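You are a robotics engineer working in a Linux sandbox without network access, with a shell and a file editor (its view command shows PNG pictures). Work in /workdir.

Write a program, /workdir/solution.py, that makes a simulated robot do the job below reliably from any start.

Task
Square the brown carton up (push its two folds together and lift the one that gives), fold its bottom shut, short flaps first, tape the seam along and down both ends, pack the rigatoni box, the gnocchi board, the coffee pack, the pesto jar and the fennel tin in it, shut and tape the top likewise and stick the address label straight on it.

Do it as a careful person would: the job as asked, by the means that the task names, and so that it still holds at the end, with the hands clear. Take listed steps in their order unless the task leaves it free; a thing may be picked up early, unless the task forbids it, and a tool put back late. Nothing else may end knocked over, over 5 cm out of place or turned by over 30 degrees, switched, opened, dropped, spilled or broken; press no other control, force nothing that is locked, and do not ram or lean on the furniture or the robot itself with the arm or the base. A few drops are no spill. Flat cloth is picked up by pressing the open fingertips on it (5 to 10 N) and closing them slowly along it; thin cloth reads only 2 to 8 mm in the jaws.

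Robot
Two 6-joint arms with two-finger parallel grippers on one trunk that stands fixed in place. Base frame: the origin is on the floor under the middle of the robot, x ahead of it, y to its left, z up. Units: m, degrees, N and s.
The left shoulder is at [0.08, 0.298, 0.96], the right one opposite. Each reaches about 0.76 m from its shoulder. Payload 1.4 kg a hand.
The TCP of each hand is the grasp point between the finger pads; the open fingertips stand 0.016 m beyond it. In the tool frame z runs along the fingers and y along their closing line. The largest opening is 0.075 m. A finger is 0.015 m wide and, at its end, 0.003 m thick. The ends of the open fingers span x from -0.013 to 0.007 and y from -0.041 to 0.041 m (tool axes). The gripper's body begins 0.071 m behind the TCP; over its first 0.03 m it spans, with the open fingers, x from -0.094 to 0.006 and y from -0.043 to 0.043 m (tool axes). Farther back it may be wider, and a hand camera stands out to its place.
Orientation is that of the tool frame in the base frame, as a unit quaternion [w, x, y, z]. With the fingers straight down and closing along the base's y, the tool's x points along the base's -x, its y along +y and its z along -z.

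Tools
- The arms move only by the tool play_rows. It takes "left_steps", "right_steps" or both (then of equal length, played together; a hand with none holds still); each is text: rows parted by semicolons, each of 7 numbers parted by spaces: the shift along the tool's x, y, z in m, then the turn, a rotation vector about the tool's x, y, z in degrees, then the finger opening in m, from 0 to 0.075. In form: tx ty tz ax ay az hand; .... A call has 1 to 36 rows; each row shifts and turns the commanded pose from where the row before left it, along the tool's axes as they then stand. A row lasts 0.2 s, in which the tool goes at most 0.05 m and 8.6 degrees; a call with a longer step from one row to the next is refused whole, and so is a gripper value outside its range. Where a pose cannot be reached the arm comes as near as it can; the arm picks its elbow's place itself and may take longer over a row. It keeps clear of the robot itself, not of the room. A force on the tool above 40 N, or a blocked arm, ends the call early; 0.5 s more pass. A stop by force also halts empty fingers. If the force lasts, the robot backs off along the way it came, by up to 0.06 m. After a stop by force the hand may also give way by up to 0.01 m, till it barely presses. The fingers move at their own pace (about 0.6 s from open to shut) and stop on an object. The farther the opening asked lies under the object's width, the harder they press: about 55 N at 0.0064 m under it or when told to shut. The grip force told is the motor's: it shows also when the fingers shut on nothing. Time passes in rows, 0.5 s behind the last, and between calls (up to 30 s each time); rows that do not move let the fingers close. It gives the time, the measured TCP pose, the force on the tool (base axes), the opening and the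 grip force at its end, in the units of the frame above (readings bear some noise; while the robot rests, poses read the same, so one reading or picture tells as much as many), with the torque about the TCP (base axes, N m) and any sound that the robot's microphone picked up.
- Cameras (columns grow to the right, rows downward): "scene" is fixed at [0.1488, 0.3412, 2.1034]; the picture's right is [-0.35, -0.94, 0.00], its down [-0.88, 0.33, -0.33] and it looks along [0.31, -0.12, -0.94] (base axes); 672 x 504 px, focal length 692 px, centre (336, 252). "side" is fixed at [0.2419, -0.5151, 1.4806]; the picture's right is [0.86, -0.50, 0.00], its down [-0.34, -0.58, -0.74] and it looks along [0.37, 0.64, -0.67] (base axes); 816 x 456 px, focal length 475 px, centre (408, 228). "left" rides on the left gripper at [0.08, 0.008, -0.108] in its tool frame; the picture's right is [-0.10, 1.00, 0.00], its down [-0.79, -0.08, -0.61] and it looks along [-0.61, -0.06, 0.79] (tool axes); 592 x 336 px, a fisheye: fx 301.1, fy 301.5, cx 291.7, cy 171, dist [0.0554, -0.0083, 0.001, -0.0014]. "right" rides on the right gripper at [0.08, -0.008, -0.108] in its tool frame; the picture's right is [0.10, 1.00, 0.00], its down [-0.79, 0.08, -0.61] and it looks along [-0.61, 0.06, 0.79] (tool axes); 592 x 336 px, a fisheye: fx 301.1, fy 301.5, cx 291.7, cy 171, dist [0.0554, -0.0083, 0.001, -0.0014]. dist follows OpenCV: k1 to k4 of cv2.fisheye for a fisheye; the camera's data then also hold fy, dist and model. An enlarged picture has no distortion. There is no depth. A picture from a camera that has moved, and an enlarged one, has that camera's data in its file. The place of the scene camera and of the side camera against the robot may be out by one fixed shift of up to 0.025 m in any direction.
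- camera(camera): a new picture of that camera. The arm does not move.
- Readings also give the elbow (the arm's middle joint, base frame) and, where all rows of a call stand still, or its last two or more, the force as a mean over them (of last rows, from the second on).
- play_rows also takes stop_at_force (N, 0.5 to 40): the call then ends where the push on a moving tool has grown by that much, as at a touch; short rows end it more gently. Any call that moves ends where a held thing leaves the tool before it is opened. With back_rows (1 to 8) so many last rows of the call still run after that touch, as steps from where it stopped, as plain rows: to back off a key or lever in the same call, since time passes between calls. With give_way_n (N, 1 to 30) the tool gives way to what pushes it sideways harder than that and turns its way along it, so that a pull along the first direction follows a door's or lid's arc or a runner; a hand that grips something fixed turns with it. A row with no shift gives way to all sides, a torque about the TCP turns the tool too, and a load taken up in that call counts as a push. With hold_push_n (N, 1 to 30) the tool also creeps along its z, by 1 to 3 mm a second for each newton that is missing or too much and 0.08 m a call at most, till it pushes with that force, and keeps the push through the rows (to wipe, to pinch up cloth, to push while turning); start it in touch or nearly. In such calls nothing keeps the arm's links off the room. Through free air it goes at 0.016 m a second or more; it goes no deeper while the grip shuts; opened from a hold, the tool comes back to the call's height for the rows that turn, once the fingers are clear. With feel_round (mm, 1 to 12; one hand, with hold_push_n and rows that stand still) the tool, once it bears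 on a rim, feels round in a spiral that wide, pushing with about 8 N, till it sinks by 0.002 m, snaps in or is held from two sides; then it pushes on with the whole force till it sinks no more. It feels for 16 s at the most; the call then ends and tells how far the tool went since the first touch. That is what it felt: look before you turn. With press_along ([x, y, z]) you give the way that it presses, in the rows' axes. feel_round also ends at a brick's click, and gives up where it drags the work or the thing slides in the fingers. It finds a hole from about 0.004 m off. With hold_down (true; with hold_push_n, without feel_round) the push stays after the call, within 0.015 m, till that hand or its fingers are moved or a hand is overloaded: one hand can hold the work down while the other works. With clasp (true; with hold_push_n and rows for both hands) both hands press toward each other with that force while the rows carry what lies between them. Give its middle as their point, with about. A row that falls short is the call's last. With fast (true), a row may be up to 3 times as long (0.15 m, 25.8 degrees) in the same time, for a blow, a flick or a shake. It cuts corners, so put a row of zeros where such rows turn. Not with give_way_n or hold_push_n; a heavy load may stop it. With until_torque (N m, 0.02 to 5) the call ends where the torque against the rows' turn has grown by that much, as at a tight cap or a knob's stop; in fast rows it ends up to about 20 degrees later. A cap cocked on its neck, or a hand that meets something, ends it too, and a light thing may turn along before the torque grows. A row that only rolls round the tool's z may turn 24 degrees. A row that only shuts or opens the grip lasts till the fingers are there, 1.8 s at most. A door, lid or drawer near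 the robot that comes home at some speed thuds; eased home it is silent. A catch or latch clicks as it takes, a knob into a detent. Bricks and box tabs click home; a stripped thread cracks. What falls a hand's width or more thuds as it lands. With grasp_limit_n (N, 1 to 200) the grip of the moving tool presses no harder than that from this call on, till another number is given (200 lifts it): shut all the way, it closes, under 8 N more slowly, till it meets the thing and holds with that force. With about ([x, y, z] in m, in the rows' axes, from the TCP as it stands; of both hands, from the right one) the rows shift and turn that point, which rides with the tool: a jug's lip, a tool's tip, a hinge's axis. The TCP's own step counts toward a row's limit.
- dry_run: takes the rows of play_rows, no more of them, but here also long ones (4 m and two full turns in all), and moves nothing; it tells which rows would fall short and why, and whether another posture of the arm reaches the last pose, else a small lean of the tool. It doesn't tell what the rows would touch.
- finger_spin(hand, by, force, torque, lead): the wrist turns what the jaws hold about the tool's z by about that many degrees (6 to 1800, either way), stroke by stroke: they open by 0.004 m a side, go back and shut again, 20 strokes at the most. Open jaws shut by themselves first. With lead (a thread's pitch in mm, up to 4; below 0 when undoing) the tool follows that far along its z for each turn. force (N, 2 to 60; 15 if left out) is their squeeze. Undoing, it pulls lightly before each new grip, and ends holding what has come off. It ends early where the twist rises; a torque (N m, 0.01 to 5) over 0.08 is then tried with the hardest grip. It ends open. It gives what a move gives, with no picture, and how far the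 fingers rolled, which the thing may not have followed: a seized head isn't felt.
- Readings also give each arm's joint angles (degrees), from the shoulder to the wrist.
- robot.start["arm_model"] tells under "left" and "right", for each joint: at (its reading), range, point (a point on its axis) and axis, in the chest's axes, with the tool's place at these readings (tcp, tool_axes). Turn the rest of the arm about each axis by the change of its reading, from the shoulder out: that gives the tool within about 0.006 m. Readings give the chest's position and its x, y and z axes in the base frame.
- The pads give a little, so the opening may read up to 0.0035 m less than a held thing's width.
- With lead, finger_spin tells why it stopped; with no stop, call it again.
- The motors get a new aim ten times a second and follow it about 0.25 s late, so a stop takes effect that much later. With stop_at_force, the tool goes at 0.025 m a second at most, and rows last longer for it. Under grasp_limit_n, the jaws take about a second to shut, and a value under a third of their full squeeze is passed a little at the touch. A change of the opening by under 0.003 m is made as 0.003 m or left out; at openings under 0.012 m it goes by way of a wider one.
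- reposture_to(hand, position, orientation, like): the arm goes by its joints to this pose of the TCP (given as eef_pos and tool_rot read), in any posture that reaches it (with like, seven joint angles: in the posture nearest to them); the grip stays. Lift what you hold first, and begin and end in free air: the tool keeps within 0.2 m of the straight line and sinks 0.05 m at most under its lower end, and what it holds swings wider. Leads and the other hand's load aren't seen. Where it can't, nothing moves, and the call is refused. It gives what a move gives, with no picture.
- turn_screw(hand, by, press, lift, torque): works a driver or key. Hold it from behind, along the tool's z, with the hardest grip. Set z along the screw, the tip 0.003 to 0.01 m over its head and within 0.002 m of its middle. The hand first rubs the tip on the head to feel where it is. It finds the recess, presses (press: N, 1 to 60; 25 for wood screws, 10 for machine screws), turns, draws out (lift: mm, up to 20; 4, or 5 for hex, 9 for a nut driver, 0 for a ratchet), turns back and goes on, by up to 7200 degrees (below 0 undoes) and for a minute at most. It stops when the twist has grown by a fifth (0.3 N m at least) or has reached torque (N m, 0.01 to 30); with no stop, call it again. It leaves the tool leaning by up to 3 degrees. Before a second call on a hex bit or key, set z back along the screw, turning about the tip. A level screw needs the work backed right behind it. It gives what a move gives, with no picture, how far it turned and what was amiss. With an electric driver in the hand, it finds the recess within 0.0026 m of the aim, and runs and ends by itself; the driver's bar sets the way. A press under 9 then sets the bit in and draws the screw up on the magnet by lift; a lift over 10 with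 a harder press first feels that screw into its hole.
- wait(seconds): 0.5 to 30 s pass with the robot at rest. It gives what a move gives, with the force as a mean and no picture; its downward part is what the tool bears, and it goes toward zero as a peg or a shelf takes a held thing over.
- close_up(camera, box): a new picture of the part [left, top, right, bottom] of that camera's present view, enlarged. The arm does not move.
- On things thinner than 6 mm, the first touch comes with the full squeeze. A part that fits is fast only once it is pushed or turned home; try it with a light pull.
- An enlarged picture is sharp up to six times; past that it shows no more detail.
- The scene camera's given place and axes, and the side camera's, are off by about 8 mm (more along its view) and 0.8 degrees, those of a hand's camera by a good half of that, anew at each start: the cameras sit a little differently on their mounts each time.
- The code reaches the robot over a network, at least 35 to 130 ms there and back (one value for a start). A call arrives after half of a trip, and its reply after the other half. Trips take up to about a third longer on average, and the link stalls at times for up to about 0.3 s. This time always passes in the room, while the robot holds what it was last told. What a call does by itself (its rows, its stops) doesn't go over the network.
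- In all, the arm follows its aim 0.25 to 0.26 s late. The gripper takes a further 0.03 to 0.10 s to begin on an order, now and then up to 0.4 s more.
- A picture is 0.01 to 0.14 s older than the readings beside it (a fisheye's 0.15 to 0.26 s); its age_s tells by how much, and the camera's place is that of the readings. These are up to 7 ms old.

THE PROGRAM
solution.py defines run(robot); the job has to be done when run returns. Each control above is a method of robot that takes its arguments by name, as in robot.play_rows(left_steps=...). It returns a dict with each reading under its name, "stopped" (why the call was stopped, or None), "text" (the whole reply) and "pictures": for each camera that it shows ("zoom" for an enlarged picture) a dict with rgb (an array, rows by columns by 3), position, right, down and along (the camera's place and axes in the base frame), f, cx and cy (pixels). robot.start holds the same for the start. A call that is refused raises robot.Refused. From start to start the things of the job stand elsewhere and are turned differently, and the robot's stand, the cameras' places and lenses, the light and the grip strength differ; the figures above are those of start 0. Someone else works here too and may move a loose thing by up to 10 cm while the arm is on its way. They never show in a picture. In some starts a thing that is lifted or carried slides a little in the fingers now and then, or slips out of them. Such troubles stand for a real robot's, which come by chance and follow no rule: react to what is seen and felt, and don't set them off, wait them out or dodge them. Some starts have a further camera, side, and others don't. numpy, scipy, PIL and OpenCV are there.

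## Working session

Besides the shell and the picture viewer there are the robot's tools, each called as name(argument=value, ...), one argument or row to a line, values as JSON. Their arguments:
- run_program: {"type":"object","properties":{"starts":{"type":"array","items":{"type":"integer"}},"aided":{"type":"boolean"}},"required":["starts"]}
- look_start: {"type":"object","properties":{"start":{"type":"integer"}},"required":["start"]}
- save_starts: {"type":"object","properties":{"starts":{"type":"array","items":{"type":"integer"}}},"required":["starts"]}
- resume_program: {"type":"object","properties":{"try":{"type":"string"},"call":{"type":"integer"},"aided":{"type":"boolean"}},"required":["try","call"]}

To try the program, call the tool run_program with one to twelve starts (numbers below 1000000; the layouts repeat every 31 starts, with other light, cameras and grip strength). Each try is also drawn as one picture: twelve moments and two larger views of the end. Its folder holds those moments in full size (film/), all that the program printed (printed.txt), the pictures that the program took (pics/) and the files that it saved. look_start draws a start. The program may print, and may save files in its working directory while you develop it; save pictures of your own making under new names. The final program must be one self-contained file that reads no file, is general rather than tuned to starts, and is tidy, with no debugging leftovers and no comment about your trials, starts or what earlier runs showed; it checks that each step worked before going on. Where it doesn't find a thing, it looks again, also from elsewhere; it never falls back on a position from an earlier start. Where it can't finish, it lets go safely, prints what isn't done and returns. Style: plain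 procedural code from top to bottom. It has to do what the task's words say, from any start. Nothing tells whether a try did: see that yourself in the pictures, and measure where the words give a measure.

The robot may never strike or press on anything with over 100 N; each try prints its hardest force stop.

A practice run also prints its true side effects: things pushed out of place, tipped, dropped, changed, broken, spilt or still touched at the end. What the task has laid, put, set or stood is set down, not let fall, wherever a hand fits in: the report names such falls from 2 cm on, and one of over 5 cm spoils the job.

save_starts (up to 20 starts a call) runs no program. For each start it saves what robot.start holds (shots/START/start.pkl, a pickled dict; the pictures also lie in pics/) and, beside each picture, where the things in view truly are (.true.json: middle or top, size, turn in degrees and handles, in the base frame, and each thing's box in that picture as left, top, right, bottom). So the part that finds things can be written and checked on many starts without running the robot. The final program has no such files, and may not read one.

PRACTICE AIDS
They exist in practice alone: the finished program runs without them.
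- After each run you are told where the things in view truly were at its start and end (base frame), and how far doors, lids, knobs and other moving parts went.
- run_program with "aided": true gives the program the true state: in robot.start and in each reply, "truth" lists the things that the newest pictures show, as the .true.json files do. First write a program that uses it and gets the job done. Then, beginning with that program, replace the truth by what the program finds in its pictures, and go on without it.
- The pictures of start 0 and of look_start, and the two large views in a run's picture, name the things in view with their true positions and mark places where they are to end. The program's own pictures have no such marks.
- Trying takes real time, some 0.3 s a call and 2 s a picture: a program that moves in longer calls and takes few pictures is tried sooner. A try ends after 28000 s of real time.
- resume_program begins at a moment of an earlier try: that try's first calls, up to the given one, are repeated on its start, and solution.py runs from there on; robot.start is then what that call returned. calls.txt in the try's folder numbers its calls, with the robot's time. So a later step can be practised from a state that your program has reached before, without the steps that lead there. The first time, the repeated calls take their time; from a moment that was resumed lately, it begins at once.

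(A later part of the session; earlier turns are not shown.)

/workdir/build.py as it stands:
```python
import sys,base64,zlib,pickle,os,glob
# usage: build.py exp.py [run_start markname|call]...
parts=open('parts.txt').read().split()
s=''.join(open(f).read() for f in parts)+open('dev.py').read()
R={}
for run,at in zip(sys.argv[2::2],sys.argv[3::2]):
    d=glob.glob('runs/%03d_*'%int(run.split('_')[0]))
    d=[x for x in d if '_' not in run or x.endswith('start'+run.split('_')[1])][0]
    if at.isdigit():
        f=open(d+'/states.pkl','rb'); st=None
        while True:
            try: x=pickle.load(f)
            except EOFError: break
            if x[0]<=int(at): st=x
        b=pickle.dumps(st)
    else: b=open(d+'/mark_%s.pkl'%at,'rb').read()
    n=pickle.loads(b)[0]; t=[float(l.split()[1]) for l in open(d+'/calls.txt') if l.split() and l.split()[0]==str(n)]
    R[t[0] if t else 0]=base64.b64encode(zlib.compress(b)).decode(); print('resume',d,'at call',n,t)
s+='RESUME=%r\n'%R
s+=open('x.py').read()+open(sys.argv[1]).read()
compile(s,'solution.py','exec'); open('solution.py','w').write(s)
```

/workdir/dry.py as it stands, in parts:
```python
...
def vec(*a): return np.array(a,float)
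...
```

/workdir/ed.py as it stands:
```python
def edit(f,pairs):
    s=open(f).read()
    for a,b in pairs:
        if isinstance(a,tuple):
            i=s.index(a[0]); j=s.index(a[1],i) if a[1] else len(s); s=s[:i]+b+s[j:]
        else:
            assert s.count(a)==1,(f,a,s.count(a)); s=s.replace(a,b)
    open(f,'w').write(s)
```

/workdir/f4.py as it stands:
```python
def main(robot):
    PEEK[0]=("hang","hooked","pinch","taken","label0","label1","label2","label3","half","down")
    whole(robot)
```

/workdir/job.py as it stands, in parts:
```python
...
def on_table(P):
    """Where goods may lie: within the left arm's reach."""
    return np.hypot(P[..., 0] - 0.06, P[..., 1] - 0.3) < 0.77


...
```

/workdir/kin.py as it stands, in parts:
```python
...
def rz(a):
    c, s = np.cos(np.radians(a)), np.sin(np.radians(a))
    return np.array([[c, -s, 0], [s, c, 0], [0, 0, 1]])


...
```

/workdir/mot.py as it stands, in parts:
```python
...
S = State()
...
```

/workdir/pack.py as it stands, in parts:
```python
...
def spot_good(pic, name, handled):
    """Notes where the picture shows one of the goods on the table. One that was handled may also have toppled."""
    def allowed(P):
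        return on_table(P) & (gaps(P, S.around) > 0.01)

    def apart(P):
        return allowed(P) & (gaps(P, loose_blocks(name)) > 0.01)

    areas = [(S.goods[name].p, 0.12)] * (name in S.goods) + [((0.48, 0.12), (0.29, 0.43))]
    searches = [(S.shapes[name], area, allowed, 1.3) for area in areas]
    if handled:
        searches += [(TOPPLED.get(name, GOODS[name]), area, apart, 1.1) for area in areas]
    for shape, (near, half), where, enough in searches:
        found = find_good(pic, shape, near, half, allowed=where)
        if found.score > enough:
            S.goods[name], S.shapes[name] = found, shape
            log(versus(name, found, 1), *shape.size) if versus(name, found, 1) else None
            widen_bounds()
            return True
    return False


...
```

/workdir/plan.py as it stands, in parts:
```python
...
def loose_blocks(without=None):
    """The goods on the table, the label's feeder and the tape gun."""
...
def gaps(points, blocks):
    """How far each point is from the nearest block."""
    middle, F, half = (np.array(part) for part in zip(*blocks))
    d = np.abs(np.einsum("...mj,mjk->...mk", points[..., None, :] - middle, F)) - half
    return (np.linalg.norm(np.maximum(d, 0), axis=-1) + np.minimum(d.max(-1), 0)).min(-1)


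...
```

```bash
cd /workdir; export OMP_NUM_THREADS=1 OPENBLAS_NUM_THREADS=1; cat > t1.py <<'EOF'
from ed import edit
edit('pack.py',[
("return allowed(P) & (gaps(P, loose_blocks(name)) > 0.01)","return on_table(P) & (gaps(P, S.around + loose_blocks(name)) > 0.02) & (P[..., 0] > S.edge + 0.015)"),
("area, apart, 1.1)","area, apart, 1.0)"),
])
EOF
python3 t1.py; sed -n '/def survey/,$p' dry.py | cut -c1-900 | grep -n "G.update\|def locate" | cut -c150-900; cat > dry2.py <<'EOF'
def find_goods(box,errands): G['go_to_rest'](); return [n for n in G['GOODS'] if n not in S.packed]
def find_label(pic,p,half,level):
    if level>0.83: return G['Find'](p,G['heading'](S.box.F)+90,2)
    return G['Find'](vec(*lab['centre']),G['wrap'](2*lab['yaw']+180)/2,2 if half!=0.01 else 0)
def find_gun(close):
    if close: G['look_at']('right',S.gun.p+vec(-0.07,-0.032,0),0.32,(-80,100),S.around)
    return S.gun
_sv=G['survey']
def survey2(b): _sv(b); S.gun_home=S.gun
G.update(find_goods=find_goods,fit_carton=lambda p,b:G['Fit'](1,b,0),find_good=lambda pic,n,p,*a,**k:G['Find'](p,0,2),packed=lambda p:0,versus=lambda *a:'',shot=lambda *a,**k:0,
  find_label=find_label,find_handle=lambda pic,p:G['Find'](p-rz(10)@vec(.128,.024,0),10,2),find_gun=find_gun,survey=survey2,is_taped=lambda b:1,
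  roller_along=lambda b:((G['contact']('right')-b.c)@b.F)[1]+(0.02 if sys._getframe(1).f_locals.get('up',-1)>0.002 and sys._getframe(1).f_code.co_name=='lay_tape' else 0),
  width=lambda h:{'take_good':0.05,'take_label':0}.get(sys._getframe(1).f_code.co_name,0.022))
_c=G['call']
def call(*a,**k): r=_c(*a,**k); S.snapped=True; return r
G['call']=call
G['pose']=lambda h:S.cmd[h][:2] if hasattr(S,'cmd') else G['read_pose'](h)
EOF
time python3 dry.py f4.py 1 2>&1 | paste -sd'|' | cut -c1-2500
```

```text
eel=lambda *a,**k:0.012,effort=lambda h:S.cmd[h].push,snapshot=lambda:0)
at 51,-20/2|at 51,-20/2|at 41,-11/0|at 42,-12/50|handle 2.00 [0. 0.] 0.0 15|edge 0|up 3 20|sunk -0|far wall 20|cut 52 0|back [0. 0.] 0.0|at 45,-11/0|at 45,-10/0|at 43,-17/0|l cof 2.0/0/0|r cof 2.0/0/0|in [ 0.  0. -2.]|l gno 2.0/0/0|r gno 2.0/0/0|in [ 0.  0. -2.]|l rig 2.0/0/0|r rig 2.0/0/0|in [ 0.  0. -2.]|l fen 2.0/0/0|r fen 2.0/0/0|in [ 0.  0. -2.]|l pes 2.0/0/0|r pes 2.0/0/0|in [ 0.  0. -2.]|at 42,-6/0|at 45,-12/50|handle 2.00 [0. 0.] 0.0 15|edge 0|up 3 20|sunk 0|far wall 20|cut 52 0|back [0. 0.] 0.0|at 44,-4/-15|label |still 2.00 0|label w 0|left 0.00|stuck 2.00 [0. 0. 0.] 0.0|EASED right 7 break_creases [ 0.52 -0.43  0.95] [-22.  68.  14. 106.  66. -27.] 22deg 0mm|EASED right 67 tried [ 0.55 -0.24  1.  ] [ -9.  65.  14. 107.  26. -80.] 23deg 0mm|EASED right 16 swing_walls [ 0.5  -0.37  0.98] [-19.  62.  14. 106.  59. -24.] 22deg 0mm|EASED right 42 lean_far_flap [ 0.47 -0.33  1.03] [ -24.   21.   87.   78.   21. -145.] 30deg 0mm|EASED right 43 fold_long_flaps [ 0.52 -0.29  1.02] [-11.  57.  14. 105.  43. -63.] 21deg 0mm|EASED right 77 lay_tape [ 0.67 -0.46  1.1 ] [-27.  60.  14.  72.  41.  13.] 17deg 0mm|END 380 907.6|
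real	0m6.028s
user	0m5.923s
sys	0m0.060s
```

```bash
cd /workdir; python3 build.py f4.py
```

```text
(no output)
```

run_program(
  starts=[1,2,4,6,8,10,11,12,13,15,16,17],
  aided=true,
)

```text
start 1: the program ran to its end; ended at 1688 s after 883 calls; force stops 0; side effects: none; picture: runs/061_start1/film.png
truly, at the start (base frame, m): rigatoni box middle [0.505, 0.079, 0.761], turned 39.0 degrees; brown carton inside top [0.46, -0.125, 0.828], turned -88.0 degrees; gnocchi board middle [0.48, 0.347, 0.748], turned -112.0 degrees; coffee pack middle [0.428, 0.199, 0.76], turned -94.0 degrees; pesto jar middle [0.628, 0.146, 0.766], turned -86.0 degrees; fennel tin middle [0.58, 0.322, 0.76], turned -40.0 degrees; address label middle [0.716, -0.317, 0.815], turned -107.0 degrees; brown carton left bottom flap middle [0.413, -0.092, 0.749], turned to 0.0 degrees (shut 90.0, open 0.0); brown carton front bottom flap middle [0.411, -0.127, 0.742], turned to 0.0 degrees (shut 90.0, open 0.0); brown carton left wall middle [0.508, -0.088, 0.749], turned to 2.0 degrees (shut 90.0, open 0.0); brown carton back bottom flap middle [0.417, -0.297, 0.752], turned to 0.0 degrees (shut 90.0, open 0.0); brown carton right bottom flap middle [0.423, -0.332, 0.745], turned to -0.0 degrees (shut 90.0, open 0.0); brown carton back wall middle [0.516, -0.293, 0.752], turned to 178.0 degrees (shut 90.0, open 0.0); brown carton left top flap middle [0.603, -0.085, 0.749], turned to 0.0 degrees (shut 90.0, open 0.0); brown carton right wall middle [0.517, -0.328, 0.745], turned to 2.0 degrees (shut 90.0, open 0.0); brown carton front top flap middle [0.608, -0.119, 0.742], turned to 0.0 degrees (shut 90.0, open 0.0)
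truly, at the end (base frame, m): brown carton middle [0.523, -0.061, 0.797], turned -103.0 degrees; rigatoni box middle [0.413, -0.065, 0.785], turned -101.0 degrees; brown carton inside top [0.439, -0.041, 0.748], turned -103.0 degrees; pesto jar middle [0.434, 0.023, 0.774], turned 38.0 degrees; fennel tin middle [0.504, 0.019, 0.767], turned -13.0 degrees; address label middle [0.484, -0.051, 0.855], turned -13.0 degrees; brown carton right top flap middle [0.421, -0.118, 0.849], turned to 89.9 degrees (shut 90.0, open 0.0); brown carton right wall middle [0.411, -0.16, 0.797], turned to 89.7 degrees (shut 90.0, open 0.0); brown carton back top flap middle [0.396, -0.032, 0.853], turned to 90.1 degrees (shut 90.0, open 0.0); brown carton back wall middle [0.354, -0.022, 0.797], turned to 90.3 degrees (shut 90.0, open 0.0); brown carton right bottom flap middle [0.421, -0.118, 0.745], turned to 89.7 degrees (shut 90.0, open 0.0); brown carton left top flap middle [0.457, 0.035, 0.849], turned to 89.9 degrees (shut 90.0, open 0.0); brown carton left wall middle [0.466, 0.077, 0.797], turned to 89.7 degrees (shut 90.0, open 0.0); brown carton front top flap middle [0.481, -0.051, 0.853], turned to 90.2 degrees (shut 90.0, open 0.0); brown carton back bottom flap middle [0.396, -0.032, 0.742], turned to 90.0 degrees (shut 90.0, open 0.0)
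truly, parts that move: brown carton left bottom flap turns from 90 (shut) to 0 (open) degrees: 0 at the start, 0 to 113 on the way, 89.7 at the end; brown carton front bottom flap turns from 90 (shut) to 0 (open) degrees: 0 at the start, 0 to 90.3 on the way, 90 at the end; brown carton left wall turns from 90 (shut) to 0 (open) degrees: 2 at the start, 2 to 135 on the way, 89.7 at the end; brown carton back bottom flap turns from 90 (shut) to 0 (open) degrees: 0 at the start, -0.1 to 90.3 on the way, 90 at the end; brown carton right bottom flap turns from 90 (shut) to 0 (open) degrees: -0 at the start, -0 to 113.6 on the way, 89.7 at the end; brown carton back wall turns from 90 (shut) to 0 (open) degrees: 178 at the start, 45 to 178 on the way, 90.3 at the end; brown carton left top flap turns from 90 (shut) to 0 (open) degrees: 0 at the start, -0.9 to 113.1 on the way, 89.9 at the end; brown carton right wall turns from 90 (shut) to 0 (open) degrees: 2 at the start, 2 to 135 on the way, 89.7 at the end
Not sure: the tape holds, but it is not seen all along the seam and down both ends.
Stopped: stopped in row 12 (left hand): the arm was blocked; the commanded pose is now the measured one
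Stopped: the gnocchi board is not where it was seen
Stopped: stopped in row 5 (right hand): the held thing left the tool; the commanded pose is now the measured one
Stopped: the pesto jar is not where it was seen
Not sure: the tape holds, but it is not seen all along the seam and down both ends.

start 2: the program ran to its end; ended at 173 s after 112 calls; force stops 4, the hardest at 42 N; side effects: none; picture: runs/061_start2/film.png
truly, at the start (base frame, m): brown carton middle [0.456, -0.049, 0.742], turned -77.0 degrees; rigatoni box middle [0.374, 0.235, 0.761], turned 13.0 degrees; brown carton inside top [0.408, -0.061, 0.828], turned -77.0 degrees; gnocchi board middle [0.398, 0.373, 0.748], turned -45.0 degrees; coffee pack middle [0.521, 0.235, 0.76], turned -77.0 degrees; pesto jar middle [0.655, 0.243, 0.766], turned 39.0 degrees; fennel tin middle [0.527, 0.429, 0.76], turned 86.0 degrees; address label middle [0.735, -0.213, 0.815], turned -58.0 degrees; brown carton left bottom flap middle [0.355, -0.037, 0.749], turned to 0.0 degrees (shut 90.0, open 0.0); brown carton front bottom flap middle [0.36, -0.072, 0.742], turned to 0.0 degrees (shut 90.0, open 0.0); brown carton left wall middle [0.448, -0.015, 0.749], turned to 2.0 degrees (shut 90.0, open 0.0); brown carton back bottom flap middle [0.399, -0.237, 0.752], turned to 0.0 degrees (shut 90.0, open 0.0); brown carton right bottom flap middle [0.411, -0.27, 0.745], turned to -0.0 degrees (shut 90.0, open 0.0); brown carton left top flap middle [0.54, 0.007, 0.749], turned to 0.0 degrees (shut 90.0, open 0.0); brown carton back wall middle [0.496, -0.214, 0.752], turned to 178.0 degrees (shut 90.0, open 0.0); brown carton front top flap middle [0.552, -0.026, 0.742], turned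 to 0.0 degrees (shut 90.0, open 0.0)
truly, at the end (base frame, m): brown carton middle [0.456, -0.049, 0.742], turned -77.0 degrees; rigatoni box middle [0.374, 0.235, 0.761], turned 13.0 degrees; brown carton inside top [0.408, -0.061, 0.828], turned -77.0 degrees; gnocchi board middle [0.398, 0.373, 0.748], turned -45.0 degrees; coffee pack middle [0.521, 0.235, 0.76], turned -77.0 degrees; pesto jar middle [0.655, 0.243, 0.766], turned 39.0 degrees; fennel tin middle [0.527, 0.429, 0.76], turned 86.0 degrees; address label middle [0.735, -0.213, 0.815], turned -58.0 degrees; brown carton back bottom flap middle [0.399, -0.237, 0.752], turned to 0.0 degrees (shut 90.0, open 0.0); brown carton right bottom flap middle [0.411, -0.27, 0.745], turned to -0.0 degrees (shut 90.0, open 0.0); brown carton front bottom flap middle [0.36, -0.072, 0.742], turned to 0.0 degrees (shut 90.0, open 0.0); brown carton left bottom flap middle [0.355, -0.037, 0.749], turned to 0.0 degrees (shut 90.0, open 0.0); brown carton back wall middle [0.496, -0.214, 0.752], turned to 178.0 degrees (shut 90.0, open 0.0); brown carton right wall middle [0.504, -0.249, 0.745], turned to 2.0 degrees (shut 90.0, open 0.0); red tape gun middle [0.486, -0.411, 0.769], turned 16.0 degrees
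truly, parts that move: brown carton left bottom flap turns from 90 (shut) to 0 (open) degrees: 0 at the start, 0 to 0 on the way, 0 at the end; brown carton front bottom flap turns from 90 (shut) to 0 (open) degrees: 0 at the start, 0 to 0 on the way, 0 at the end; brown carton left wall turns from 90 (shut) to 0 (open) degrees: 2 at the start, 2 to 2 on the way, 2 at the end; brown carton back bottom flap turns from 90 (shut) to 0 (open) degrees: 0 at the start, 0 to 0 on the way, 0 at the end; brown carton right bottom flap turns from 90 (shut) to 0 (open) degrees: -0 at the start, -0 to -0 on the way, -0 at the end; brown carton left top flap turns from 90 (shut) to 0 (open) degrees: 0 at the start, 0 to 0 on the way, 0 at the end; brown carton back wall turns from 90 (shut) to 0 (open) degrees: 178 at the start, 178 to 178 on the way, 178 at the end; brown carton front top flap turns from 90 (shut) to 0 (open) degrees: 0 at the start, 0 to 0 on the way, 0 at the end
Stopped: stopped in row 6 (right hand): the force on the tool passed its limit at 42 N (the readings are from after the stop); the commanded pose is now the measured one
Stopped: stopped in row 6 (right hand): the force on the tool passed its limit at 41 N (the readings are from after the stop); the commanded pose is now the measured one
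Stopped: stopped in row 6 (right hand): the force on the tool passed its limit at 41 N (the readings are from after the stop); the commanded pose is now the measured one
Stopped: stopped in row 6 (right hand): the force on the tool passed its limit at 42 N (the readings are from after the stop); the commanded pose is now the measured one
Not done (the folds do not give): squaring the carton up, standing it bottom up, folding the bottom, taping the bottom, turning it over, packing, folding the top, taping the top, sticking the label on.

start 4: the program ran to its end; ended at 1091 s after 616 calls; force stops 0; side effects: none; picture: runs/061_start4/film.png
truly, at the start (base frame, m): brown carton middle [0.384, 0.064, 0.742], turned -94.0 degrees; rigatoni box middle [0.603, 0.278, 0.761], turned 72.0 degrees; brown carton inside top [0.334, 0.067, 0.828], turned -94.0 degrees; gnocchi board middle [0.373, 0.404, 0.748], turned 76.0 degrees; coffee pack middle [0.591, -0.049, 0.76], turned 176.0 degrees; pesto jar middle [0.583, 0.465, 0.766], turned 62.0 degrees; fennel tin middle [0.32, 0.289, 0.76], turned -2.0 degrees; address label middle [0.738, -0.242, 0.815], turned -79.0 degrees; brown carton back bottom flap middle [0.273, -0.099, 0.752], turned to 0.0 degrees (shut 90.0, open 0.0); brown carton right bottom flap middle [0.274, -0.134, 0.745], turned to -0.0 degrees (shut 90.0, open 0.0); brown carton back wall middle [0.372, -0.106, 0.752], turned to 178.0 degrees (shut 90.0, open 0.0); brown carton front bottom flap middle [0.285, 0.071, 0.742], turned to 0.0 degrees (shut 90.0, open 0.0); brown carton right wall middle [0.369, -0.141, 0.745], turned to 2.0 degrees (shut 90.0, open 0.0); brown carton left bottom flap middle [0.292, 0.105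, 0.749], turned to 0.0 degrees (shut 90.0, open 0.0); brown carton left wall middle [0.386, 0.099, 0.749], turned to 2.0 degrees (shut 90.0, open 0.0); brown carton back top flap middle [0.47, -0.113, 0.752], turned to 0.0 degrees (shut 90.0, open 0.0)
truly, at the end (base frame, m): brown carton middle [0.497, 0.07, 0.797], turned -85.0 degrees; rigatoni box middle [0.466, 0.041, 0.768], turned 94.0 degrees; brown carton inside top [0.411, 0.062, 0.748], turned -85.0 degrees; gnocchi board middle [0.394, 0.033, 0.755], turned 94.0 degrees; coffee pack middle [0.394, 0.04, 0.783], turned 95.0 degrees; pesto jar middle [0.388, 0.123, 0.774], turned 29.0 degrees; fennel tin middle [0.456, 0.135, 0.767], turned -69.0 degrees; address label middle [0.738, -0.242, 0.815], turned -79.0 degrees; brown carton left top flap middle [0.4, 0.182, 0.892], turned to 1.4 degrees (shut 90.0, open 0.0); brown carton back top flap middle [0.328, 0.054, 0.896], turned to 4.3 degrees (shut 90.0, open 0.0); brown carton left wall middle [0.4, 0.183, 0.797], turned to 89.8 degrees (shut 90.0, open 0.0); brown carton back wall middle [0.324, 0.053, 0.797], turned to 90.2 degrees (shut 90.0, open 0.0); brown carton right top flap middle [0.422, -0.059, 0.892], turned to 1.4 degrees (shut 90.0, open 0.0); brown carton left bottom flap middle [0.404, 0.14, 0.745], turned to 89.7 degrees (shut 90.0, open 0.0); brown carton right wall middle [0.422, -0.06, 0.797], turned to 89.8 degrees (shut 90.0, open 0.0); red tape gun middle [0.449, -0.403, 0.769], turned 13.0 degrees
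truly, parts that move: brown carton back bottom flap turns from 90 (shut) to 0 (open) degrees: 0 at the start, 0 to 90.3 on the way, 90.1 at the end; brown carton right bottom flap turns from 90 (shut) to 0 (open) degrees: -0 at the start, -0 to 118.6 on the way, 89.7 at the end; brown carton back wall turns from 90 (shut) to 0 (open) degrees: 178 at the start, 45 to 178 on the way, 90.2 at the end; brown carton front bottom flap turns from 90 (shut) to 0 (open) degrees: 0 at the start, 0 to 90.3 on the way, 90.1 at the end; brown carton right wall turns from 90 (shut) to 0 (open) degrees: 2 at the start, 2 to 135 on the way, 89.8 at the end; brown carton left bottom flap turns from 90 (shut) to 0 (open) degrees: 0 at the start, 0 to 117.1 on the way, 89.7 at the end; brown carton left wall turns from 90 (shut) to 0 (open) degrees: 2 at the start, 2 to 135 on the way, 89.8 at the end; brown carton back top flap turns from 90 (shut) to 0 (open) degrees: 0 at the start, -1.1 to 17.5 on the way, 4.3 at the end
Not sure: the tape holds, but it is not seen all along the seam and down both ends.
Stopped: the fennel tin is not where it was seen
Stopped: stopped in row 3 (left hand): the held thing left the tool; the commanded pose is now the measured one
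Stopped: the short flaps do not go down
Stopped: the short flaps do not go down
Stopped: the short flaps do not go down
Not done (the flaps do not stay folded): folding the top, taping the top, sticking the label on.

start 6: the program ran to its end; ended at 218 s after 126 calls; force stops 0; side effects: none; picture: runs/061_start6/film.png
truly, at the start (base frame, m): rigatoni box middle [0.415, 0.199, 0.761], turned -72.0 degrees; brown carton inside top [0.425, -0.091, 0.828], turned -114.0 degrees; gnocchi board middle [0.556, 0.33, 0.748], turned 3.0 degrees; coffee pack middle [0.301, 0.316, 0.76], turned -29.0 degrees; pesto jar middle [0.47, 0.079, 0.766], turned 148.0 degrees; fennel tin middle [0.558, 0.22, 0.76], turned 62.0 degrees; address label middle [0.731, -0.326, 0.815], turned -105.0 degrees; brown carton back bottom flap middle [0.312, -0.227, 0.752], turned to 0.0 degrees (shut 90.0, open 0.0); brown carton front bottom flap middle [0.38, -0.072, 0.742], turned to 0.0 degrees (shut 90.0, open 0.0); brown carton left bottom flap middle [0.397, -0.041, 0.749], turned to 0.0 degrees (shut 90.0, open 0.0); brown carton back wall middle [0.402, -0.267, 0.752], turned to 178.0 degrees (shut 90.0, open 0.0); brown carton right wall middle [0.388, -0.299, 0.745], turned to 2.0 degrees (shut 90.0, open 0.0); brown carton left wall middle [0.484, -0.079, 0.749], turned to 2.0 degrees (shut 90.0, open 0.0); brown carton back top flap middle [0.493, -0.306, 0.752], turned to 0.0 degrees (shut 90.0, open 0.0); brown carton front top flap middle [0.561, -0.151, 0.742], turned to 0.0 degrees (shut 90.0, open 0.0); brown carton left top flap middle [0.571, -0.117, 0.749], turned to 0.0 degrees (shut 90.0, open 0.0)
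truly, at the end (base frame, m): brown carton middle [0.434, -0.067, 0.742], turned -93.0 degrees; rigatoni box middle [0.415, 0.199, 0.761], turned -72.0 degrees; brown carton inside top [0.385, -0.065, 0.828], turned -93.0 degrees; gnocchi board middle [0.556, 0.33, 0.748], turned 3.0 degrees; coffee pack middle [0.301, 0.316, 0.76], turned -29.0 degrees; pesto jar middle [0.47, 0.08, 0.766], turned 149.0 degrees; fennel tin middle [0.558, 0.22, 0.76], turned 62.0 degrees; address label middle [0.731, -0.326, 0.815], turned -105.0 degrees; brown carton right bottom flap middle [0.332, -0.195, 0.828], turned to 0.9 degrees (shut 90.0, open 0.0); brown carton back bottom flap middle [0.334, -0.085, 0.914], turned to 0.2 degrees (shut 90.0, open 0.0); brown carton right wall middle [0.427, -0.201, 0.828], turned to 82.1 degrees (shut 90.0, open 0.0); brown carton back wall middle [0.433, -0.091, 0.914], turned to 97.9 degrees (shut 90.0, open 0.0); brown carton left bottom flap middle [0.345, 0.048, 0.828], turned to 0.0 degrees (shut 90.0, open 0.0); brown carton front bottom flap middle [0.335, -0.062, 0.742], turned to 0.0 degrees (shut 90.0, open 0.0); brown carton left wall middle [0.44, 0.043, 0.828], turned to 82.1 degrees (shut 90.0, open 0.0); brown carton right top flap middle [0.521, -0.206, 0.827], turned to -0.0 degrees (shut 90.0, open 0.0)
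truly, parts that move: brown carton back bottom flap turns from 90 (shut) to 0 (open) degrees: 0 at the start, 0 to 0.2 on the way, 0.2 at the end; brown carton front bottom flap turns from 90 (shut) to 0 (open) degrees: 0 at the start, 0 to 0.2 on the way, 0 at the end; brown carton left bottom flap turns from 90 (shut) to 0 (open) degrees: 0 at the start, 0 to 0 on the way, 0 at the end; brown carton back wall turns from 90 (shut) to 0 (open) degrees: 178 at the start, 45 to 178 on the way, 97.9 at the end; brown carton right wall turns from 90 (shut) to 0 (open) degrees: 2 at the start, 2 to 135 on the way, 82.1 at the end; brown carton left wall turns from 90 (shut) to 0 (open) degrees: 2 at the start, 2 to 135 on the way, 82.1 at the end; brown carton back top flap turns from 90 (shut) to 0 (open) degrees: 0 at the start, 0 to 0.2 on the way, 0.2 at the end; brown carton front top flap turns from 90 (shut) to 0 (open) degrees: 0 at the start, 0 to 0 on the way, 0 at the end
Not done (the carton does not stand): standing it bottom up, folding the bottom, taping the bottom, turning it over, packing, folding the top, taping the top, sticking the label on.

start 8: the program ran to its end; ended at 223 s after 126 calls; force stops 0; side effects: none; picture: runs/061_start8/film.png
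truly, at the start (base frame, m): brown carton middle [0.41, -0.095, 0.742], turned -90.0 degrees; rigatoni box middle [0.367, 0.259, 0.761], turned 108.0 degrees; brown carton inside top [0.36, -0.095, 0.828], turned -90.0 degrees; gnocchi board middle [0.6, 0.081, 0.748], turned 179.0 degrees; coffee pack middle [0.478, 0.122, 0.76], turned -81.0 degrees; pesto jar middle [0.651, -0.061, 0.766], turned 5.0 degrees; fennel tin middle [0.588, 0.353, 0.76], turned -11.0 degrees; address label middle [0.635, -0.35, 0.815], turned -90.0 degrees; brown carton left bottom flap middle [0.315, -0.06, 0.749], turned to 0.0 degrees (shut 90.0, open 0.0); brown carton front bottom flap middle [0.311, -0.095, 0.742], turned to 0.0 degrees (shut 90.0, open 0.0); brown carton back bottom flap middle [0.311, -0.265, 0.752], turned to 0.0 degrees (shut 90.0, open 0.0); brown carton left wall middle [0.41, -0.06, 0.749], turned to 2.0 degrees (shut 90.0, open 0.0); brown carton back wall middle [0.41, -0.265, 0.752], turned to 178.0 degrees (shut 90.0, open 0.0); brown carton right bottom flap middle [0.315, -0.3, 0.745], turned to -0.0 degrees (shut 90.0, open 0.0); brown carton right wall middle [0.41, -0.3, 0.745], turned to 2.0 degrees (shut 90.0, open 0.0); brown carton left top flap middle [0.505, -0.06, 0.749], turned to 0.0 degrees (shut 90.0, open 0.0)
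truly, at the end (base frame, m): brown carton middle [0.432, -0.039, 0.742], turned -91.0 degrees; rigatoni box middle [0.367, 0.259, 0.761], turned 108.0 degrees; brown carton inside top [0.383, -0.039, 0.828], turned -91.0 degrees; gnocchi board middle [0.637, 0.087, 0.748], turned -174.0 degrees; coffee pack middle [0.479, 0.13, 0.76], turned -84.0 degrees; pesto jar middle [0.651, -0.061, 0.766], turned 5.0 degrees; fennel tin middle [0.588, 0.353, 0.76], turned -11.0 degrees; address label middle [0.635, -0.35, 0.815], turned -90.0 degrees; brown carton right bottom flap middle [0.335, -0.171, 0.828], turned to 1.3 degrees (shut 90.0, open 0.0); brown carton back bottom flap middle [0.333, -0.062, 0.914], turned to 0.3 degrees (shut 90.0, open 0.0); brown carton left bottom flap middle [0.339, 0.072, 0.828], turned to 0.0 degrees (shut 90.0, open 0.0); brown carton right wall middle [0.43, -0.173, 0.828], turned to 81.9 degrees (shut 90.0, open 0.0); brown carton back wall middle [0.432, -0.063, 0.914], turned to 98.1 degrees (shut 90.0, open 0.0); brown carton left wall middle [0.434, 0.07, 0.828], turned to 81.9 degrees (shut 90.0, open 0.0); brown carton front bottom flap middle [0.334, -0.038, 0.742], turned to 0.8 degrees (shut 90.0, open 0.0); brown carton right top flap middle [0.525, -0.175, 0.827], turned to -0.0 degrees (shut 90.0, open 0.0)
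truly, parts that move: brown carton left bottom flap turns from 90 (shut) to 0 (open) degrees: 0 at the start, 0 to 0 on the way, 0 at the end; brown carton front bottom flap turns from 90 (shut) to 0 (open) degrees: 0 at the start, 0 to 0.8 on the way, 0.8 at the end; brown carton back bottom flap turns from 90 (shut) to 0 (open) degrees: 0 at the start, 0 to 0.3 on the way, 0.3 at the end; brown carton left wall turns from 90 (shut) to 0 (open) degrees: 2 at the start, 2 to 135 on the way, 81.9 at the end; brown carton back wall turns from 90 (shut) to 0 (open) degrees: 178 at the start, 45 to 178 on the way, 98.1 at the end; brown carton right bottom flap turns from 90 (shut) to 0 (open) degrees: -0 at the start, -0 to 1.3 on the way, 1.3 at the end; brown carton right wall turns from 90 (shut) to 0 (open) degrees: 2 at the start, 2 to 135 on the way, 81.9 at the end; brown carton left top flap turns from 90 (shut) to 0 (open) degrees: 0 at the start, 0 to 4.3 on the way, 1.4 at the end
Not done (the carton does not stand): standing it bottom up, folding the bottom, taping the bottom, turning it over, packing, folding the top, taping the top, sticking the label on.

start 10: the program ran to its end; ended at 1363 s after 696 calls; force stops 0; side effects: none; picture: runs/061_start10/film.png
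truly, at the start (base frame, m): brown carton middle [0.492, 0.057, 0.742], turned -90.0 degrees; rigatoni box middle [0.4, 0.311, 0.761], turned -62.0 degrees; brown carton inside top [0.442, 0.057, 0.828], turned -90.0 degrees; gnocchi board middle [0.674, 0.436, 0.748], turned -103.0 degrees; coffee pack middle [0.517, 0.252, 0.76], turned -53.0 degrees; pesto jar middle [0.355, 0.433, 0.766], turned 137.0 degrees; fennel tin middle [0.578, 0.434, 0.76], turned -8.0 degrees; address label middle [0.811, -0.192, 0.815], turned -117.0 degrees; brown carton back bottom flap middle [0.393, -0.113, 0.752], turned to 0.0 degrees (shut 90.0, open 0.0); brown carton front bottom flap middle [0.393, 0.057, 0.742], turned to 0.0 degrees (shut 90.0, open 0.0); brown carton right bottom flap middle [0.397, -0.148, 0.745], turned to -0.0 degrees (shut 90.0, open 0.0); brown carton left bottom flap middle [0.397, 0.092, 0.749], turned to 0.0 degrees (shut 90.0, open 0.0); brown carton back wall middle [0.492, -0.113, 0.752], turned to 178.0 degrees (shut 90.0, open 0.0); brown carton left wall middle [0.492, 0.092, 0.749], turned to 2.0 degrees (shut 90.0, open 0.0); brown carton back top flap middle [0.591, -0.113, 0.752], turned to 0.0 degrees (shut 90.0, open 0.0); brown carton front top flap middle [0.591, 0.057, 0.742], turned to 0.0 degrees (shut 90.0, open 0.0)
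truly, at the end (base frame, m): brown carton middle [0.473, -0.019, 0.797], turned -116.0 degrees; rigatoni box middle [0.424, -0.024, 0.768], turned -116.0 degrees; brown carton inside top [0.395, 0.019, 0.748], turned -116.0 degrees; pesto jar middle [0.463, 0.056, 0.774], turned 148.0 degrees; address label middle [0.428, 0.006, 0.855], turned -25.0 degrees; brown carton right wall middle [0.341, -0.091, 0.797], turned to 89.7 degrees (shut 90.0, open 0.0); brown carton right top flap middle [0.36, -0.052, 0.849], turned to 89.9 degrees (shut 90.0, open 0.0); brown carton back wall middle [0.316, 0.056, 0.797], turned to 90.3 degrees (shut 90.0, open 0.0); brown carton back top flap middle [0.355, 0.038, 0.853], turned to 90.1 degrees (shut 90.0, open 0.0); brown carton left top flap middle [0.429, 0.09, 0.849], turned to 89.9 degrees (shut 90.0, open 0.0); brown carton left wall middle [0.447, 0.129, 0.797], turned to 89.7 degrees (shut 90.0, open 0.0); brown carton right bottom flap middle [0.36, -0.052, 0.745], turned to 89.7 degrees (shut 90.0, open 0.0); brown carton back bottom flap middle [0.355, 0.038, 0.742], turned to 90.0 degrees (shut 90.0, open 0.0); brown carton left bottom flap middle [0.429, 0.09, 0.745], turned to 89.7 degrees (shut 90.0, open 0.0); brown carton front top flap middle [0.434, 0.0, 0.853], turned to 90.2 degrees (shut 90.0, open 0.0); red tape gun middle [0.494, -0.407, 0.769], turned 18.0 degrees
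truly, parts that move: brown carton back bottom flap turns from 90 (shut) to 0 (open) degrees: 0 at the start, 0 to 90.3 on the way, 90 at the end; brown carton front bottom flap turns from 90 (shut) to 0 (open) degrees: 0 at the start, 0 to 90.3 on the way, 90 at the end; brown carton right bottom flap turns from 90 (shut) to 0 (open) degrees: -0 at the start, -0 to 117.7 on the way, 89.7 at the end; brown carton left bottom flap turns from 90 (shut) to 0 (open) degrees: 0 at the start, 0 to 119.9 on the way, 89.7 at the end; brown carton back wall turns from 90 (shut) to 0 (open) degrees: 178 at the start, 45 to 178 on the way, 90.3 at the end; brown carton left wall turns from 90 (shut) to 0 (open) degrees: 2 at the start, 2 to 135 on the way, 89.7 at the end; brown carton back top flap turns from 90 (shut) to 0 (open) degrees: 0 at the start, -2.6 to 90.3 on the way, 90.1 at the end; brown carton front top flap turns from 90 (shut) to 0 (open) degrees: 0 at the start, -0.2 to 90.3 on the way, 90.2 at the end
Stopped: stopped in row 21 (right hand): the held thing left the tool; the commanded pose is now the measured one
Not sure: the tape holds, but it is not seen all along the seam and down both ends.
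Stopped: the pesto jar is not where it was seen
Stopped: stopped in row 4 (right hand): the held thing left the tool; the commanded pose is now the measured one
Stopped: out of reach

start 11: the program ran to its end; ended at 1497 s after 788 calls; force stops 2, the hardest at 40 N; side effects: none; picture: runs/061_start11/film.png
truly, at the start (base frame, m): brown carton middle [0.46, 0.055, 0.742], turned -90.0 degrees; rigatoni box middle [0.422, 0.464, 0.761], turned 96.0 degrees; brown carton inside top [0.41, 0.055, 0.828], turned -90.0 degrees; gnocchi board middle [0.649, 0.255, 0.748], turned -138.0 degrees; coffee pack middle [0.635, 0.397, 0.76], turned -99.0 degrees; pesto jar middle [0.368, 0.305, 0.766], turned -78.0 degrees; fennel tin middle [0.498, 0.319, 0.76], turned 101.0 degrees; address label middle [0.685, -0.2, 0.815], turned -90.0 degrees; brown carton front bottom flap middle [0.361, 0.055, 0.742], turned to 0.0 degrees (shut 90.0, open 0.0); brown carton back bottom flap middle [0.361, -0.115, 0.752], turned to 0.0 degrees (shut 90.0, open 0.0); brown carton left bottom flap middle [0.365, 0.09, 0.749], turned to 0.0 degrees (shut 90.0, open 0.0); brown carton right bottom flap middle [0.365, -0.15, 0.745], turned to -0.0 degrees (shut 90.0, open 0.0); brown carton back wall middle [0.46, -0.115, 0.752], turned to 178.0 degrees (shut 90.0, open 0.0); brown carton left wall middle [0.46, 0.09, 0.749], turned to 2.0 degrees (shut 90.0, open 0.0); brown carton right wall middle [0.46, -0.15, 0.745], turned to 2.0 degrees (shut 90.0, open 0.0); brown carton front top flap middle [0.559, 0.055, 0.742], turned to 0.0 degrees (shut 90.0, open 0.0)
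truly, at the end (base frame, m): brown carton middle [0.485, -0.171, 0.797], turned -91.0 degrees; rigatoni box middle [0.499, -0.017, 0.761], turned 3.0 degrees; brown carton inside top [0.399, -0.169, 0.748], turned -91.0 degrees; gnocchi board middle [0.327, 0.086, 0.766], turned -53.0 degrees; coffee pack middle [0.439, -0.18, 0.766], turned 91.0 degrees; pesto jar middle [0.384, 0.069, 0.766], turned 46.0 degrees; fennel tin middle [0.434, -0.103, 0.767], turned 122.0 degrees; address label middle [0.685, -0.2, 0.815], turned -90.0 degrees; brown carton back top flap middle [0.313, -0.167, 0.896], turned to 1.0 degrees (shut 90.0, open 0.0); brown carton right top flap middle [0.396, -0.29, 0.892], turned to 0.7 degrees (shut 90.0, open 0.0); brown carton back wall middle [0.312, -0.167, 0.797], turned to 90.2 degrees (shut 90.0, open 0.0); brown carton right wall middle [0.396, -0.291, 0.797], turned to 89.8 degrees (shut 90.0, open 0.0); brown carton back bottom flap middle [0.355, -0.168, 0.742], turned to 90.1 degrees (shut 90.0, open 0.0); brown carton right bottom flap middle [0.397, -0.247, 0.746], turned to 89.8 degrees (shut 90.0, open 0.0); brown carton left top flap middle [0.401, -0.048, 0.892], turned to 1.0 degrees (shut 90.0, open 0.0); brown carton front top flap middle [0.485, -0.171, 0.896], turned to 0.2 degrees (shut 90.0, open 0.0)
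truly, parts that move: brown carton front bottom flap turns from 90 (shut) to 0 (open) degrees: 0 at the start, 0 to 90.3 on the way, 90.1 at the end; brown carton back bottom flap turns from 90 (shut) to 0 (open) degrees: 0 at the start, 0 to 90.3 on the way, 90.1 at the end; brown carton left bottom flap turns from 90 (shut) to 0 (open) degrees: 0 at the start, 0 to 117.7 on the way, 89.8 at the end; brown carton right bottom flap turns from 90 (shut) to 0 (open) degrees: -0 at the start, -0 to 113.9 on the way, 89.8 at the end; brown carton back wall turns from 90 (shut) to 0 (open) degrees: 178 at the start, 45 to 178 on the way, 90.2 at the end; brown carton left wall turns from 90 (shut) to 0 (open) degrees: 2 at the start, 2 to 135 on the way, 89.8 at the end; brown carton right wall turns from 90 (shut) to 0 (open) degrees: 2 at the start, 2 to 135 on the way, 89.8 at the end; brown carton front top flap turns from 90 (shut) to 0 (open) degrees: 0 at the start, 0 to 1.6 on the way, 0.2 at the end
Not sure: the tape holds, but it is not seen all along the seam and down both ends.
Stopped: stopped in row 3 (left hand): the force on the tool passed its limit at 40 N (the readings are from after the stop); the commanded pose is now the measured one
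Stopped: the rigatoni box is not where it was seen
Stopped: the rigatoni box is not where it was seen
Stopped: the rigatoni box is not where it was seen
Stopped: the fennel tin is not where it was seen
Stopped: stopped in row 2 (left hand): the force on the tool passed its limit at 40 N (the readings are from after the stop); the commanded pose is now the measured one
Stopped: the rigatoni box is not where it was seen
Stopped: the pesto jar is not where it was seen
Stopped: stopped in row 2 (right hand): the held thing left the tool; the commanded pose is now the measured one
Stopped: the pesto jar is not where it was seen
Stopped: the fingers did not get round the pesto jar
Stopped: the pesto jar is not where it was seen
Stopped: the gnocchi board is not where it was seen
Stopped: the gnocchi board is not in the jaws
Stopped: the gnocchi board is not in the jaws
Not done (not packed: rigatoni box, gnocchi board, pesto jar): packing, folding the top, taping the top, sticking the label on.

start 12: the program ran to its end; ended at 613 s after 334 calls; force stops 0; side effects: none; picture: runs/061_start12/film.png
truly, at the start (base frame, m): brown carton middle [0.424, -0.096, 0.742], turned -84.0 degrees; rigatoni box middle [0.628, 0.295, 0.761], turned 133.0 degrees; brown carton inside top [0.375, -0.101, 0.828], turned -84.0 degrees; gnocchi board middle [0.408, 0.353, 0.748], turned -166.0 degrees; coffee pack middle [0.618, 0.135, 0.76], turned -126.0 degrees; pesto jar middle [0.665, -0.054, 0.766], turned -176.0 degrees; fennel tin middle [0.473, 0.201, 0.76], turned 58.0 degrees; address label middle [0.797, -0.295, 0.815], turned -123.0 degrees; brown carton left bottom flap middle [0.326, -0.071, 0.749], turned to 0.0 degrees (shut 90.0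, open 0.0); brown carton front bottom flap middle [0.326, -0.107, 0.742], turned to 0.0 degrees (shut 90.0, open 0.0); brown carton left wall middle [0.42, -0.061, 0.749], turned to 2.0 degrees (shut 90.0, open 0.0); brown carton back bottom flap middle [0.344, -0.275, 0.752], turned to 0.0 degrees (shut 90.0, open 0.0); brown carton left top flap middle [0.514, -0.05, 0.749], turned to 0.0 degrees (shut 90.0, open 0.0); brown carton back wall middle [0.443, -0.265, 0.752], turned to 178.0 degrees (shut 90.0, open 0.0); brown carton front top flap middle [0.522, -0.085, 0.742], turned to 0.0 degrees (shut 90.0, open 0.0); brown carton back top flap middle [0.541, -0.254, 0.752], turned to 0.0 degrees (shut 90.0, open 0.0)
truly, at the end (base frame, m): brown carton middle [0.501, -0.169, 0.797], turned -90.0 degrees; rigatoni box middle [0.628, 0.295, 0.761], turned 133.0 degrees; brown carton inside top [0.414, -0.169, 0.748], turned -90.0 degrees; gnocchi board middle [0.408, 0.353, 0.748], turned -166.0 degrees; coffee pack middle [0.618, 0.135, 0.76], turned -126.0 degrees; pesto jar middle [0.665, -0.054, 0.766], turned -176.0 degrees; fennel tin middle [0.473, 0.201, 0.76], turned 58.0 degrees; address label middle [0.797, -0.295, 0.815], turned -123.0 degrees; brown carton back top flap middle [0.332, -0.17, 0.896], turned to 6.8 degrees (shut 90.0, open 0.0); brown carton right top flap middle [0.414, -0.29, 0.892], turned to 1.3 degrees (shut 90.0, open 0.0); brown carton back wall middle [0.327, -0.17, 0.797], turned to 90.3 degrees (shut 90.0, open 0.0); brown carton right wall middle [0.414, -0.291, 0.797], turned to 89.7 degrees (shut 90.0, open 0.0); brown carton back bottom flap middle [0.37, -0.17, 0.742], turned to 90.2 degrees (shut 90.0, open 0.0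); brown carton right bottom flap middle [0.414, -0.248, 0.746], turned to 89.9 degrees (shut 90.0, open 0.0); brown carton left top flap middle [0.414, -0.047, 0.892], turned to 0.0 degrees (shut 90.0, open 0.0); brown carton front top flap middle [0.502, -0.169, 0.896], turned to -2.4 degrees (shut 90.0, open 0.0)
truly, parts that move: brown carton left bottom flap turns from 90 (shut) to 0 (open) degrees: 0 at the start, 0 to 118 on the way, 89.9 at the end; brown carton front bottom flap turns from 90 (shut) to 0 (open) degrees: 0 at the start, 0 to 90.3 on the way, 90.2 at the end; brown carton left wall turns from 90 (shut) to 0 (open) degrees: 2 at the start, 2 to 135 on the way, 89.7 at the end; brown carton back bottom flap turns from 90 (shut) to 0 (open) degrees: 0 at the start, 0 to 90.3 on the way, 90.2 at the end; brown carton left top flap turns from 90 (shut) to 0 (open) degrees: 0 at the start, -1.2 to 2.9 on the way, 0 at the end; brown carton back wall turns from 90 (shut) to 0 (open) degrees: 178 at the start, 45 to 178 on the way, 90.3 at the end; brown carton front top flap turns from 90 (shut) to 0 (open) degrees: 0 at the start, -2.4 to 1.1 on the way, -2.4 at the end; brown carton back top flap turns from 90 (shut) to 0 (open) degrees: 0 at the start, -1.2 to 18.2 on the way, 6.8 at the end
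Not sure: the tape holds, but it is not seen all along the seam and down both ends.
Stopped: stopped in row 11 (left hand): the arm was blocked (forearm on something outside); the commanded pose is now the measured one

start 13: the program ran to its end; ended at 199 s after 94 calls; force stops 0; side effects: none; picture: runs/061_start13/film.png
truly, at the start (base frame, m): brown carton middle [0.474, -0.026, 0.742], turned -79.0 degrees; rigatoni box middle [0.342, 0.19, 0.761], turned -87.0 degrees; brown carton inside top [0.425, -0.035, 0.828], turned -79.0 degrees; gnocchi board middle [0.484, 0.462, 0.748], turned -173.0 degrees; coffee pack middle [0.616, 0.366, 0.76], turned 23.0 degrees; pesto jar middle [0.57, 0.205, 0.766], turned -112.0 degrees; fennel tin middle [0.399, 0.363, 0.76], turned 102.0 degrees; address label middle [0.763, -0.204, 0.815], turned -67.0 degrees; brown carton left bottom flap middle [0.374, -0.008, 0.749], turned to 0.0 degrees (shut 90.0, open 0.0); brown carton front bottom flap middle [0.377, -0.044, 0.742], turned to 0.0 degrees (shut 90.0, open 0.0); brown carton left wall middle [0.468, 0.009, 0.749], turned to 2.0 degrees (shut 90.0, open 0.0); brown carton back bottom flap middle [0.408, -0.211, 0.752], turned to 0.0 degrees (shut 90.0, open 0.0); brown carton back wall middle [0.505, -0.193, 0.752], turned to 178.0 degrees (shut 90.0, open 0.0); brown carton left top flap middle [0.561, 0.026, 0.749], turned to 0.0 degrees (shut 90.0, open 0.0); brown carton front top flap middle [0.571, -0.008, 0.742], turned to 0.0 degrees (shut 90.0, open 0.0); brown carton back top flap middle [0.602, -0.175, 0.752], turned to 0.0 degrees (shut 90.0, open 0.0)
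truly, at the end (base frame, m): brown carton middle [0.296, -0.03, 0.881], turned -72.0 degrees; rigatoni box middle [0.342, 0.19, 0.761], turned -87.0 degrees; brown carton inside top [0.379, -0.003, 0.931], turned -72.0 degrees; gnocchi board middle [0.484, 0.462, 0.748], turned -173.0 degrees; coffee pack middle [0.616, 0.366, 0.76], turned 23.0 degrees; pesto jar middle [0.57, 0.205, 0.766], turned -112.0 degrees; fennel tin middle [0.399, 0.363, 0.76], turned 102.0 degrees; address label middle [0.763, -0.204, 0.815], turned -67.0 degrees; brown carton left bottom flap middle [0.346, 0.075, 0.976], turned to -0.0 degrees (shut 90.0, open 0.0); brown carton right bottom flap middle [0.419, -0.156, 0.976], turned to 1.4 degrees (shut 90.0, open 0.0); brown carton front bottom flap middle [0.297, -0.03, 0.98], turned to 0.7 degrees (shut 90.0, open 0.0); brown carton left wall middle [0.346, 0.075, 0.881], turned to 64.3 degrees (shut 90.0, open 0.0); brown carton right wall middle [0.419, -0.157, 0.881], turned to 64.3 degrees (shut 90.0, open 0.0); brown carton left top flap middle [0.346, 0.076, 0.787], turned to -1.2 degrees (shut 90.0, open 0.0); brown carton right top flap middle [0.418, -0.157, 0.787], turned to -0.1 degrees (shut 90.0, open 0.0); brown carton front top flap middle [0.297, -0.03, 0.783], turned to 0.1 degrees (shut 90.0, open 0.0)
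truly, parts that move: brown carton left bottom flap turns from 90 (shut) to 0 (open) degrees: 0 at the start, 0 to 0 on the way, -0 at the end; brown carton front bottom flap turns from 90 (shut) to 0 (open) degrees: 0 at the start, 0 to 0.7 on the way, 0.7 at the end; brown carton left wall turns from 90 (shut) to 0 (open) degrees: 2 at the start, 2 to 135 on the way, 64.3 at the end; brown carton back bottom flap turns from 90 (shut) to 0 (open) degrees: 0 at the start, 0 to 1.3 on the way, 0.7 at the end; brown carton back wall turns from 90 (shut) to 0 (open) degrees: 178 at the start, 45 to 178 on the way, 115.7 at the end; brown carton left top flap turns from 90 (shut) to 0 (open) degrees: 0 at the start, -1.2 to 3.2 on the way, -1.2 at the end; brown carton front top flap turns from 90 (shut) to 0 (open) degrees: 0 at the start, 0 to 0.1 on the way, 0.1 at the end; brown carton back top flap turns from 90 (shut) to 0 (open) degrees: 0 at the start, 0 to 0 on the way, 0 at the end
Not done (the carton is not to be seen as it should stand): standing it bottom up, folding the bottom, taping the bottom, turning it over, packing, folding the top, taping the top, sticking the label on.

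start 15: the program ran to its end; ended at 1072 s after 578 calls; force stops 1, the hardest at 40 N; side effects: none; picture: runs/061_start15/film.png
truly, at the start (base frame, m): brown carton middle [0.468, -0.075, 0.742], turned -99.0 degrees; rigatoni box middle [0.386, 0.316, 0.761], turned -46.0 degrees; brown carton inside top [0.419, -0.068, 0.828], turned -99.0 degrees; gnocchi board middle [0.59, 0.198, 0.748], turned 91.0 degrees; coffee pack middle [0.497, 0.15, 0.76], turned -122.0 degrees; pesto jar middle [0.332, 0.204, 0.766], turned -19.0 degrees; fennel tin middle [0.493, 0.292, 0.76], turned 89.0 degrees; address label middle [0.707, -0.294, 0.815], turned -96.0 degrees; brown carton back bottom flap middle [0.345, -0.229, 0.752], turned to 0.0 degrees (shut 90.0, open 0.0); brown carton front bottom flap middle [0.37, -0.061, 0.742], turned to 0.0 degrees (shut 90.0, open 0.0); brown carton left bottom flap middle [0.379, -0.027, 0.749], turned to 0.0 degrees (shut 90.0, open 0.0); brown carton right bottom flap middle [0.343, -0.264, 0.745], turned to -0.0 degrees (shut 90.0, open 0.0); brown carton back wall middle [0.442, -0.243, 0.752], turned to 178.0 degrees (shut 90.0, open 0.0); brown carton left wall middle [0.473, -0.041, 0.749], turned to 2.0 degrees (shut 90.0, open 0.0); brown carton right wall middle [0.437, -0.278, 0.745], turned to 2.0 degrees (shut 90.0, open 0.0); brown carton back top flap middle [0.54, -0.258, 0.752], turned to 0.0 degrees (shut 90.0, open 0.0)
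truly, at the end (base frame, m): brown carton middle [0.467, 0.204, 0.797], turned -60.0 degrees; rigatoni box middle [0.453, 0.164, 0.768], turned -56.0 degrees; gnocchi board middle [0.383, 0.128, 0.794], turned 117.0 degrees; coffee pack middle [0.382, 0.131, 0.766], turned 118.0 degrees; pesto jar middle [0.408, 0.245, 0.774], turned 46.0 degrees; fennel tin middle [0.347, 0.207, 0.767], turned 178.0 degrees; address label middle [0.707, -0.294, 0.815], turned -96.0 degrees; brown carton left top flap middle [0.333, 0.262, 0.892], turned to 1.3 degrees (shut 90.0, open 0.0); brown carton back top flap middle [0.333, 0.117, 0.894], turned to 18.1 degrees (shut 90.0, open 0.0); brown carton left wall middle [0.332, 0.262, 0.797], turned to 87.7 degrees (shut 90.0, open 0.0); brown carton back wall middle [0.321, 0.111, 0.797], turned to 92.3 degrees (shut 90.0, open 0.0); brown carton left bottom flap middle [0.356, 0.226, 0.745], turned to 89.7 degrees (shut 90.0, open 0.0); brown carton front top flap middle [0.469, 0.205, 0.896], turned to -2.9 degrees (shut 90.0, open 0.0); brown carton back bottom flap middle [0.358, 0.133, 0.742], turned to 90.0 degrees (shut 90.0, open 0.0); brown carton front bottom flap middle [0.43, 0.182, 0.742], turned to 90.0 degrees (shut 90.0, open 0.0); brown carton right top flap middle [0.456, 0.053, 0.892], turned to 1.5 degrees (shut 90.0, open 0.0)
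truly, parts that move: brown carton back bottom flap turns from 90 (shut) to 0 (open) degrees: 0 at the start, 0 to 90.3 on the way, 90 at the end; brown carton front bottom flap turns from 90 (shut) to 0 (open) degrees: 0 at the start, 0 to 90.3 on the way, 90 at the end; brown carton left bottom flap turns from 90 (shut) to 0 (open) degrees: 0 at the start, 0 to 119.1 on the way, 89.7 at the end; brown carton right bottom flap turns from 90 (shut) to 0 (open) degrees: -0 at the start, -0 to 117.2 on the way, 89.7 at the end; brown carton back wall turns from 90 (shut) to 0 (open) degrees: 178 at the start, 45 to 178 on the way, 92.3 at the end; brown carton left wall turns from 90 (shut) to 0 (open) degrees: 2 at the start, 2 to 135 on the way, 87.7 at the end; brown carton right wall turns from 90 (shut) to 0 (open) degrees: 2 at the start, 2 to 135 on the way, 87.7 at the end; brown carton back top flap turns from 90 (shut) to 0 (open) degrees: 0 at the start, -2.1 to 35.6 on the way, 18.1 at the end
Not sure: the tape holds, but it is not seen all along the seam and down both ends.
Stopped: the fennel tin is not where it was seen
Stopped: the short flaps do not go down
Stopped: the short flaps do not go down
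Stopped: stopped in row 13 (left hand): the force on the tool passed its limit at 40 N (the readings are from after the stop); the commanded pose is now the measured one
Not done (the flaps do not stay folded): folding the top, taping the top, sticking the label on.

start 16: the program ran to its end; ended at 5 s after 5 calls; force stops 0; side effects: none; picture: runs/061_start16/film.png
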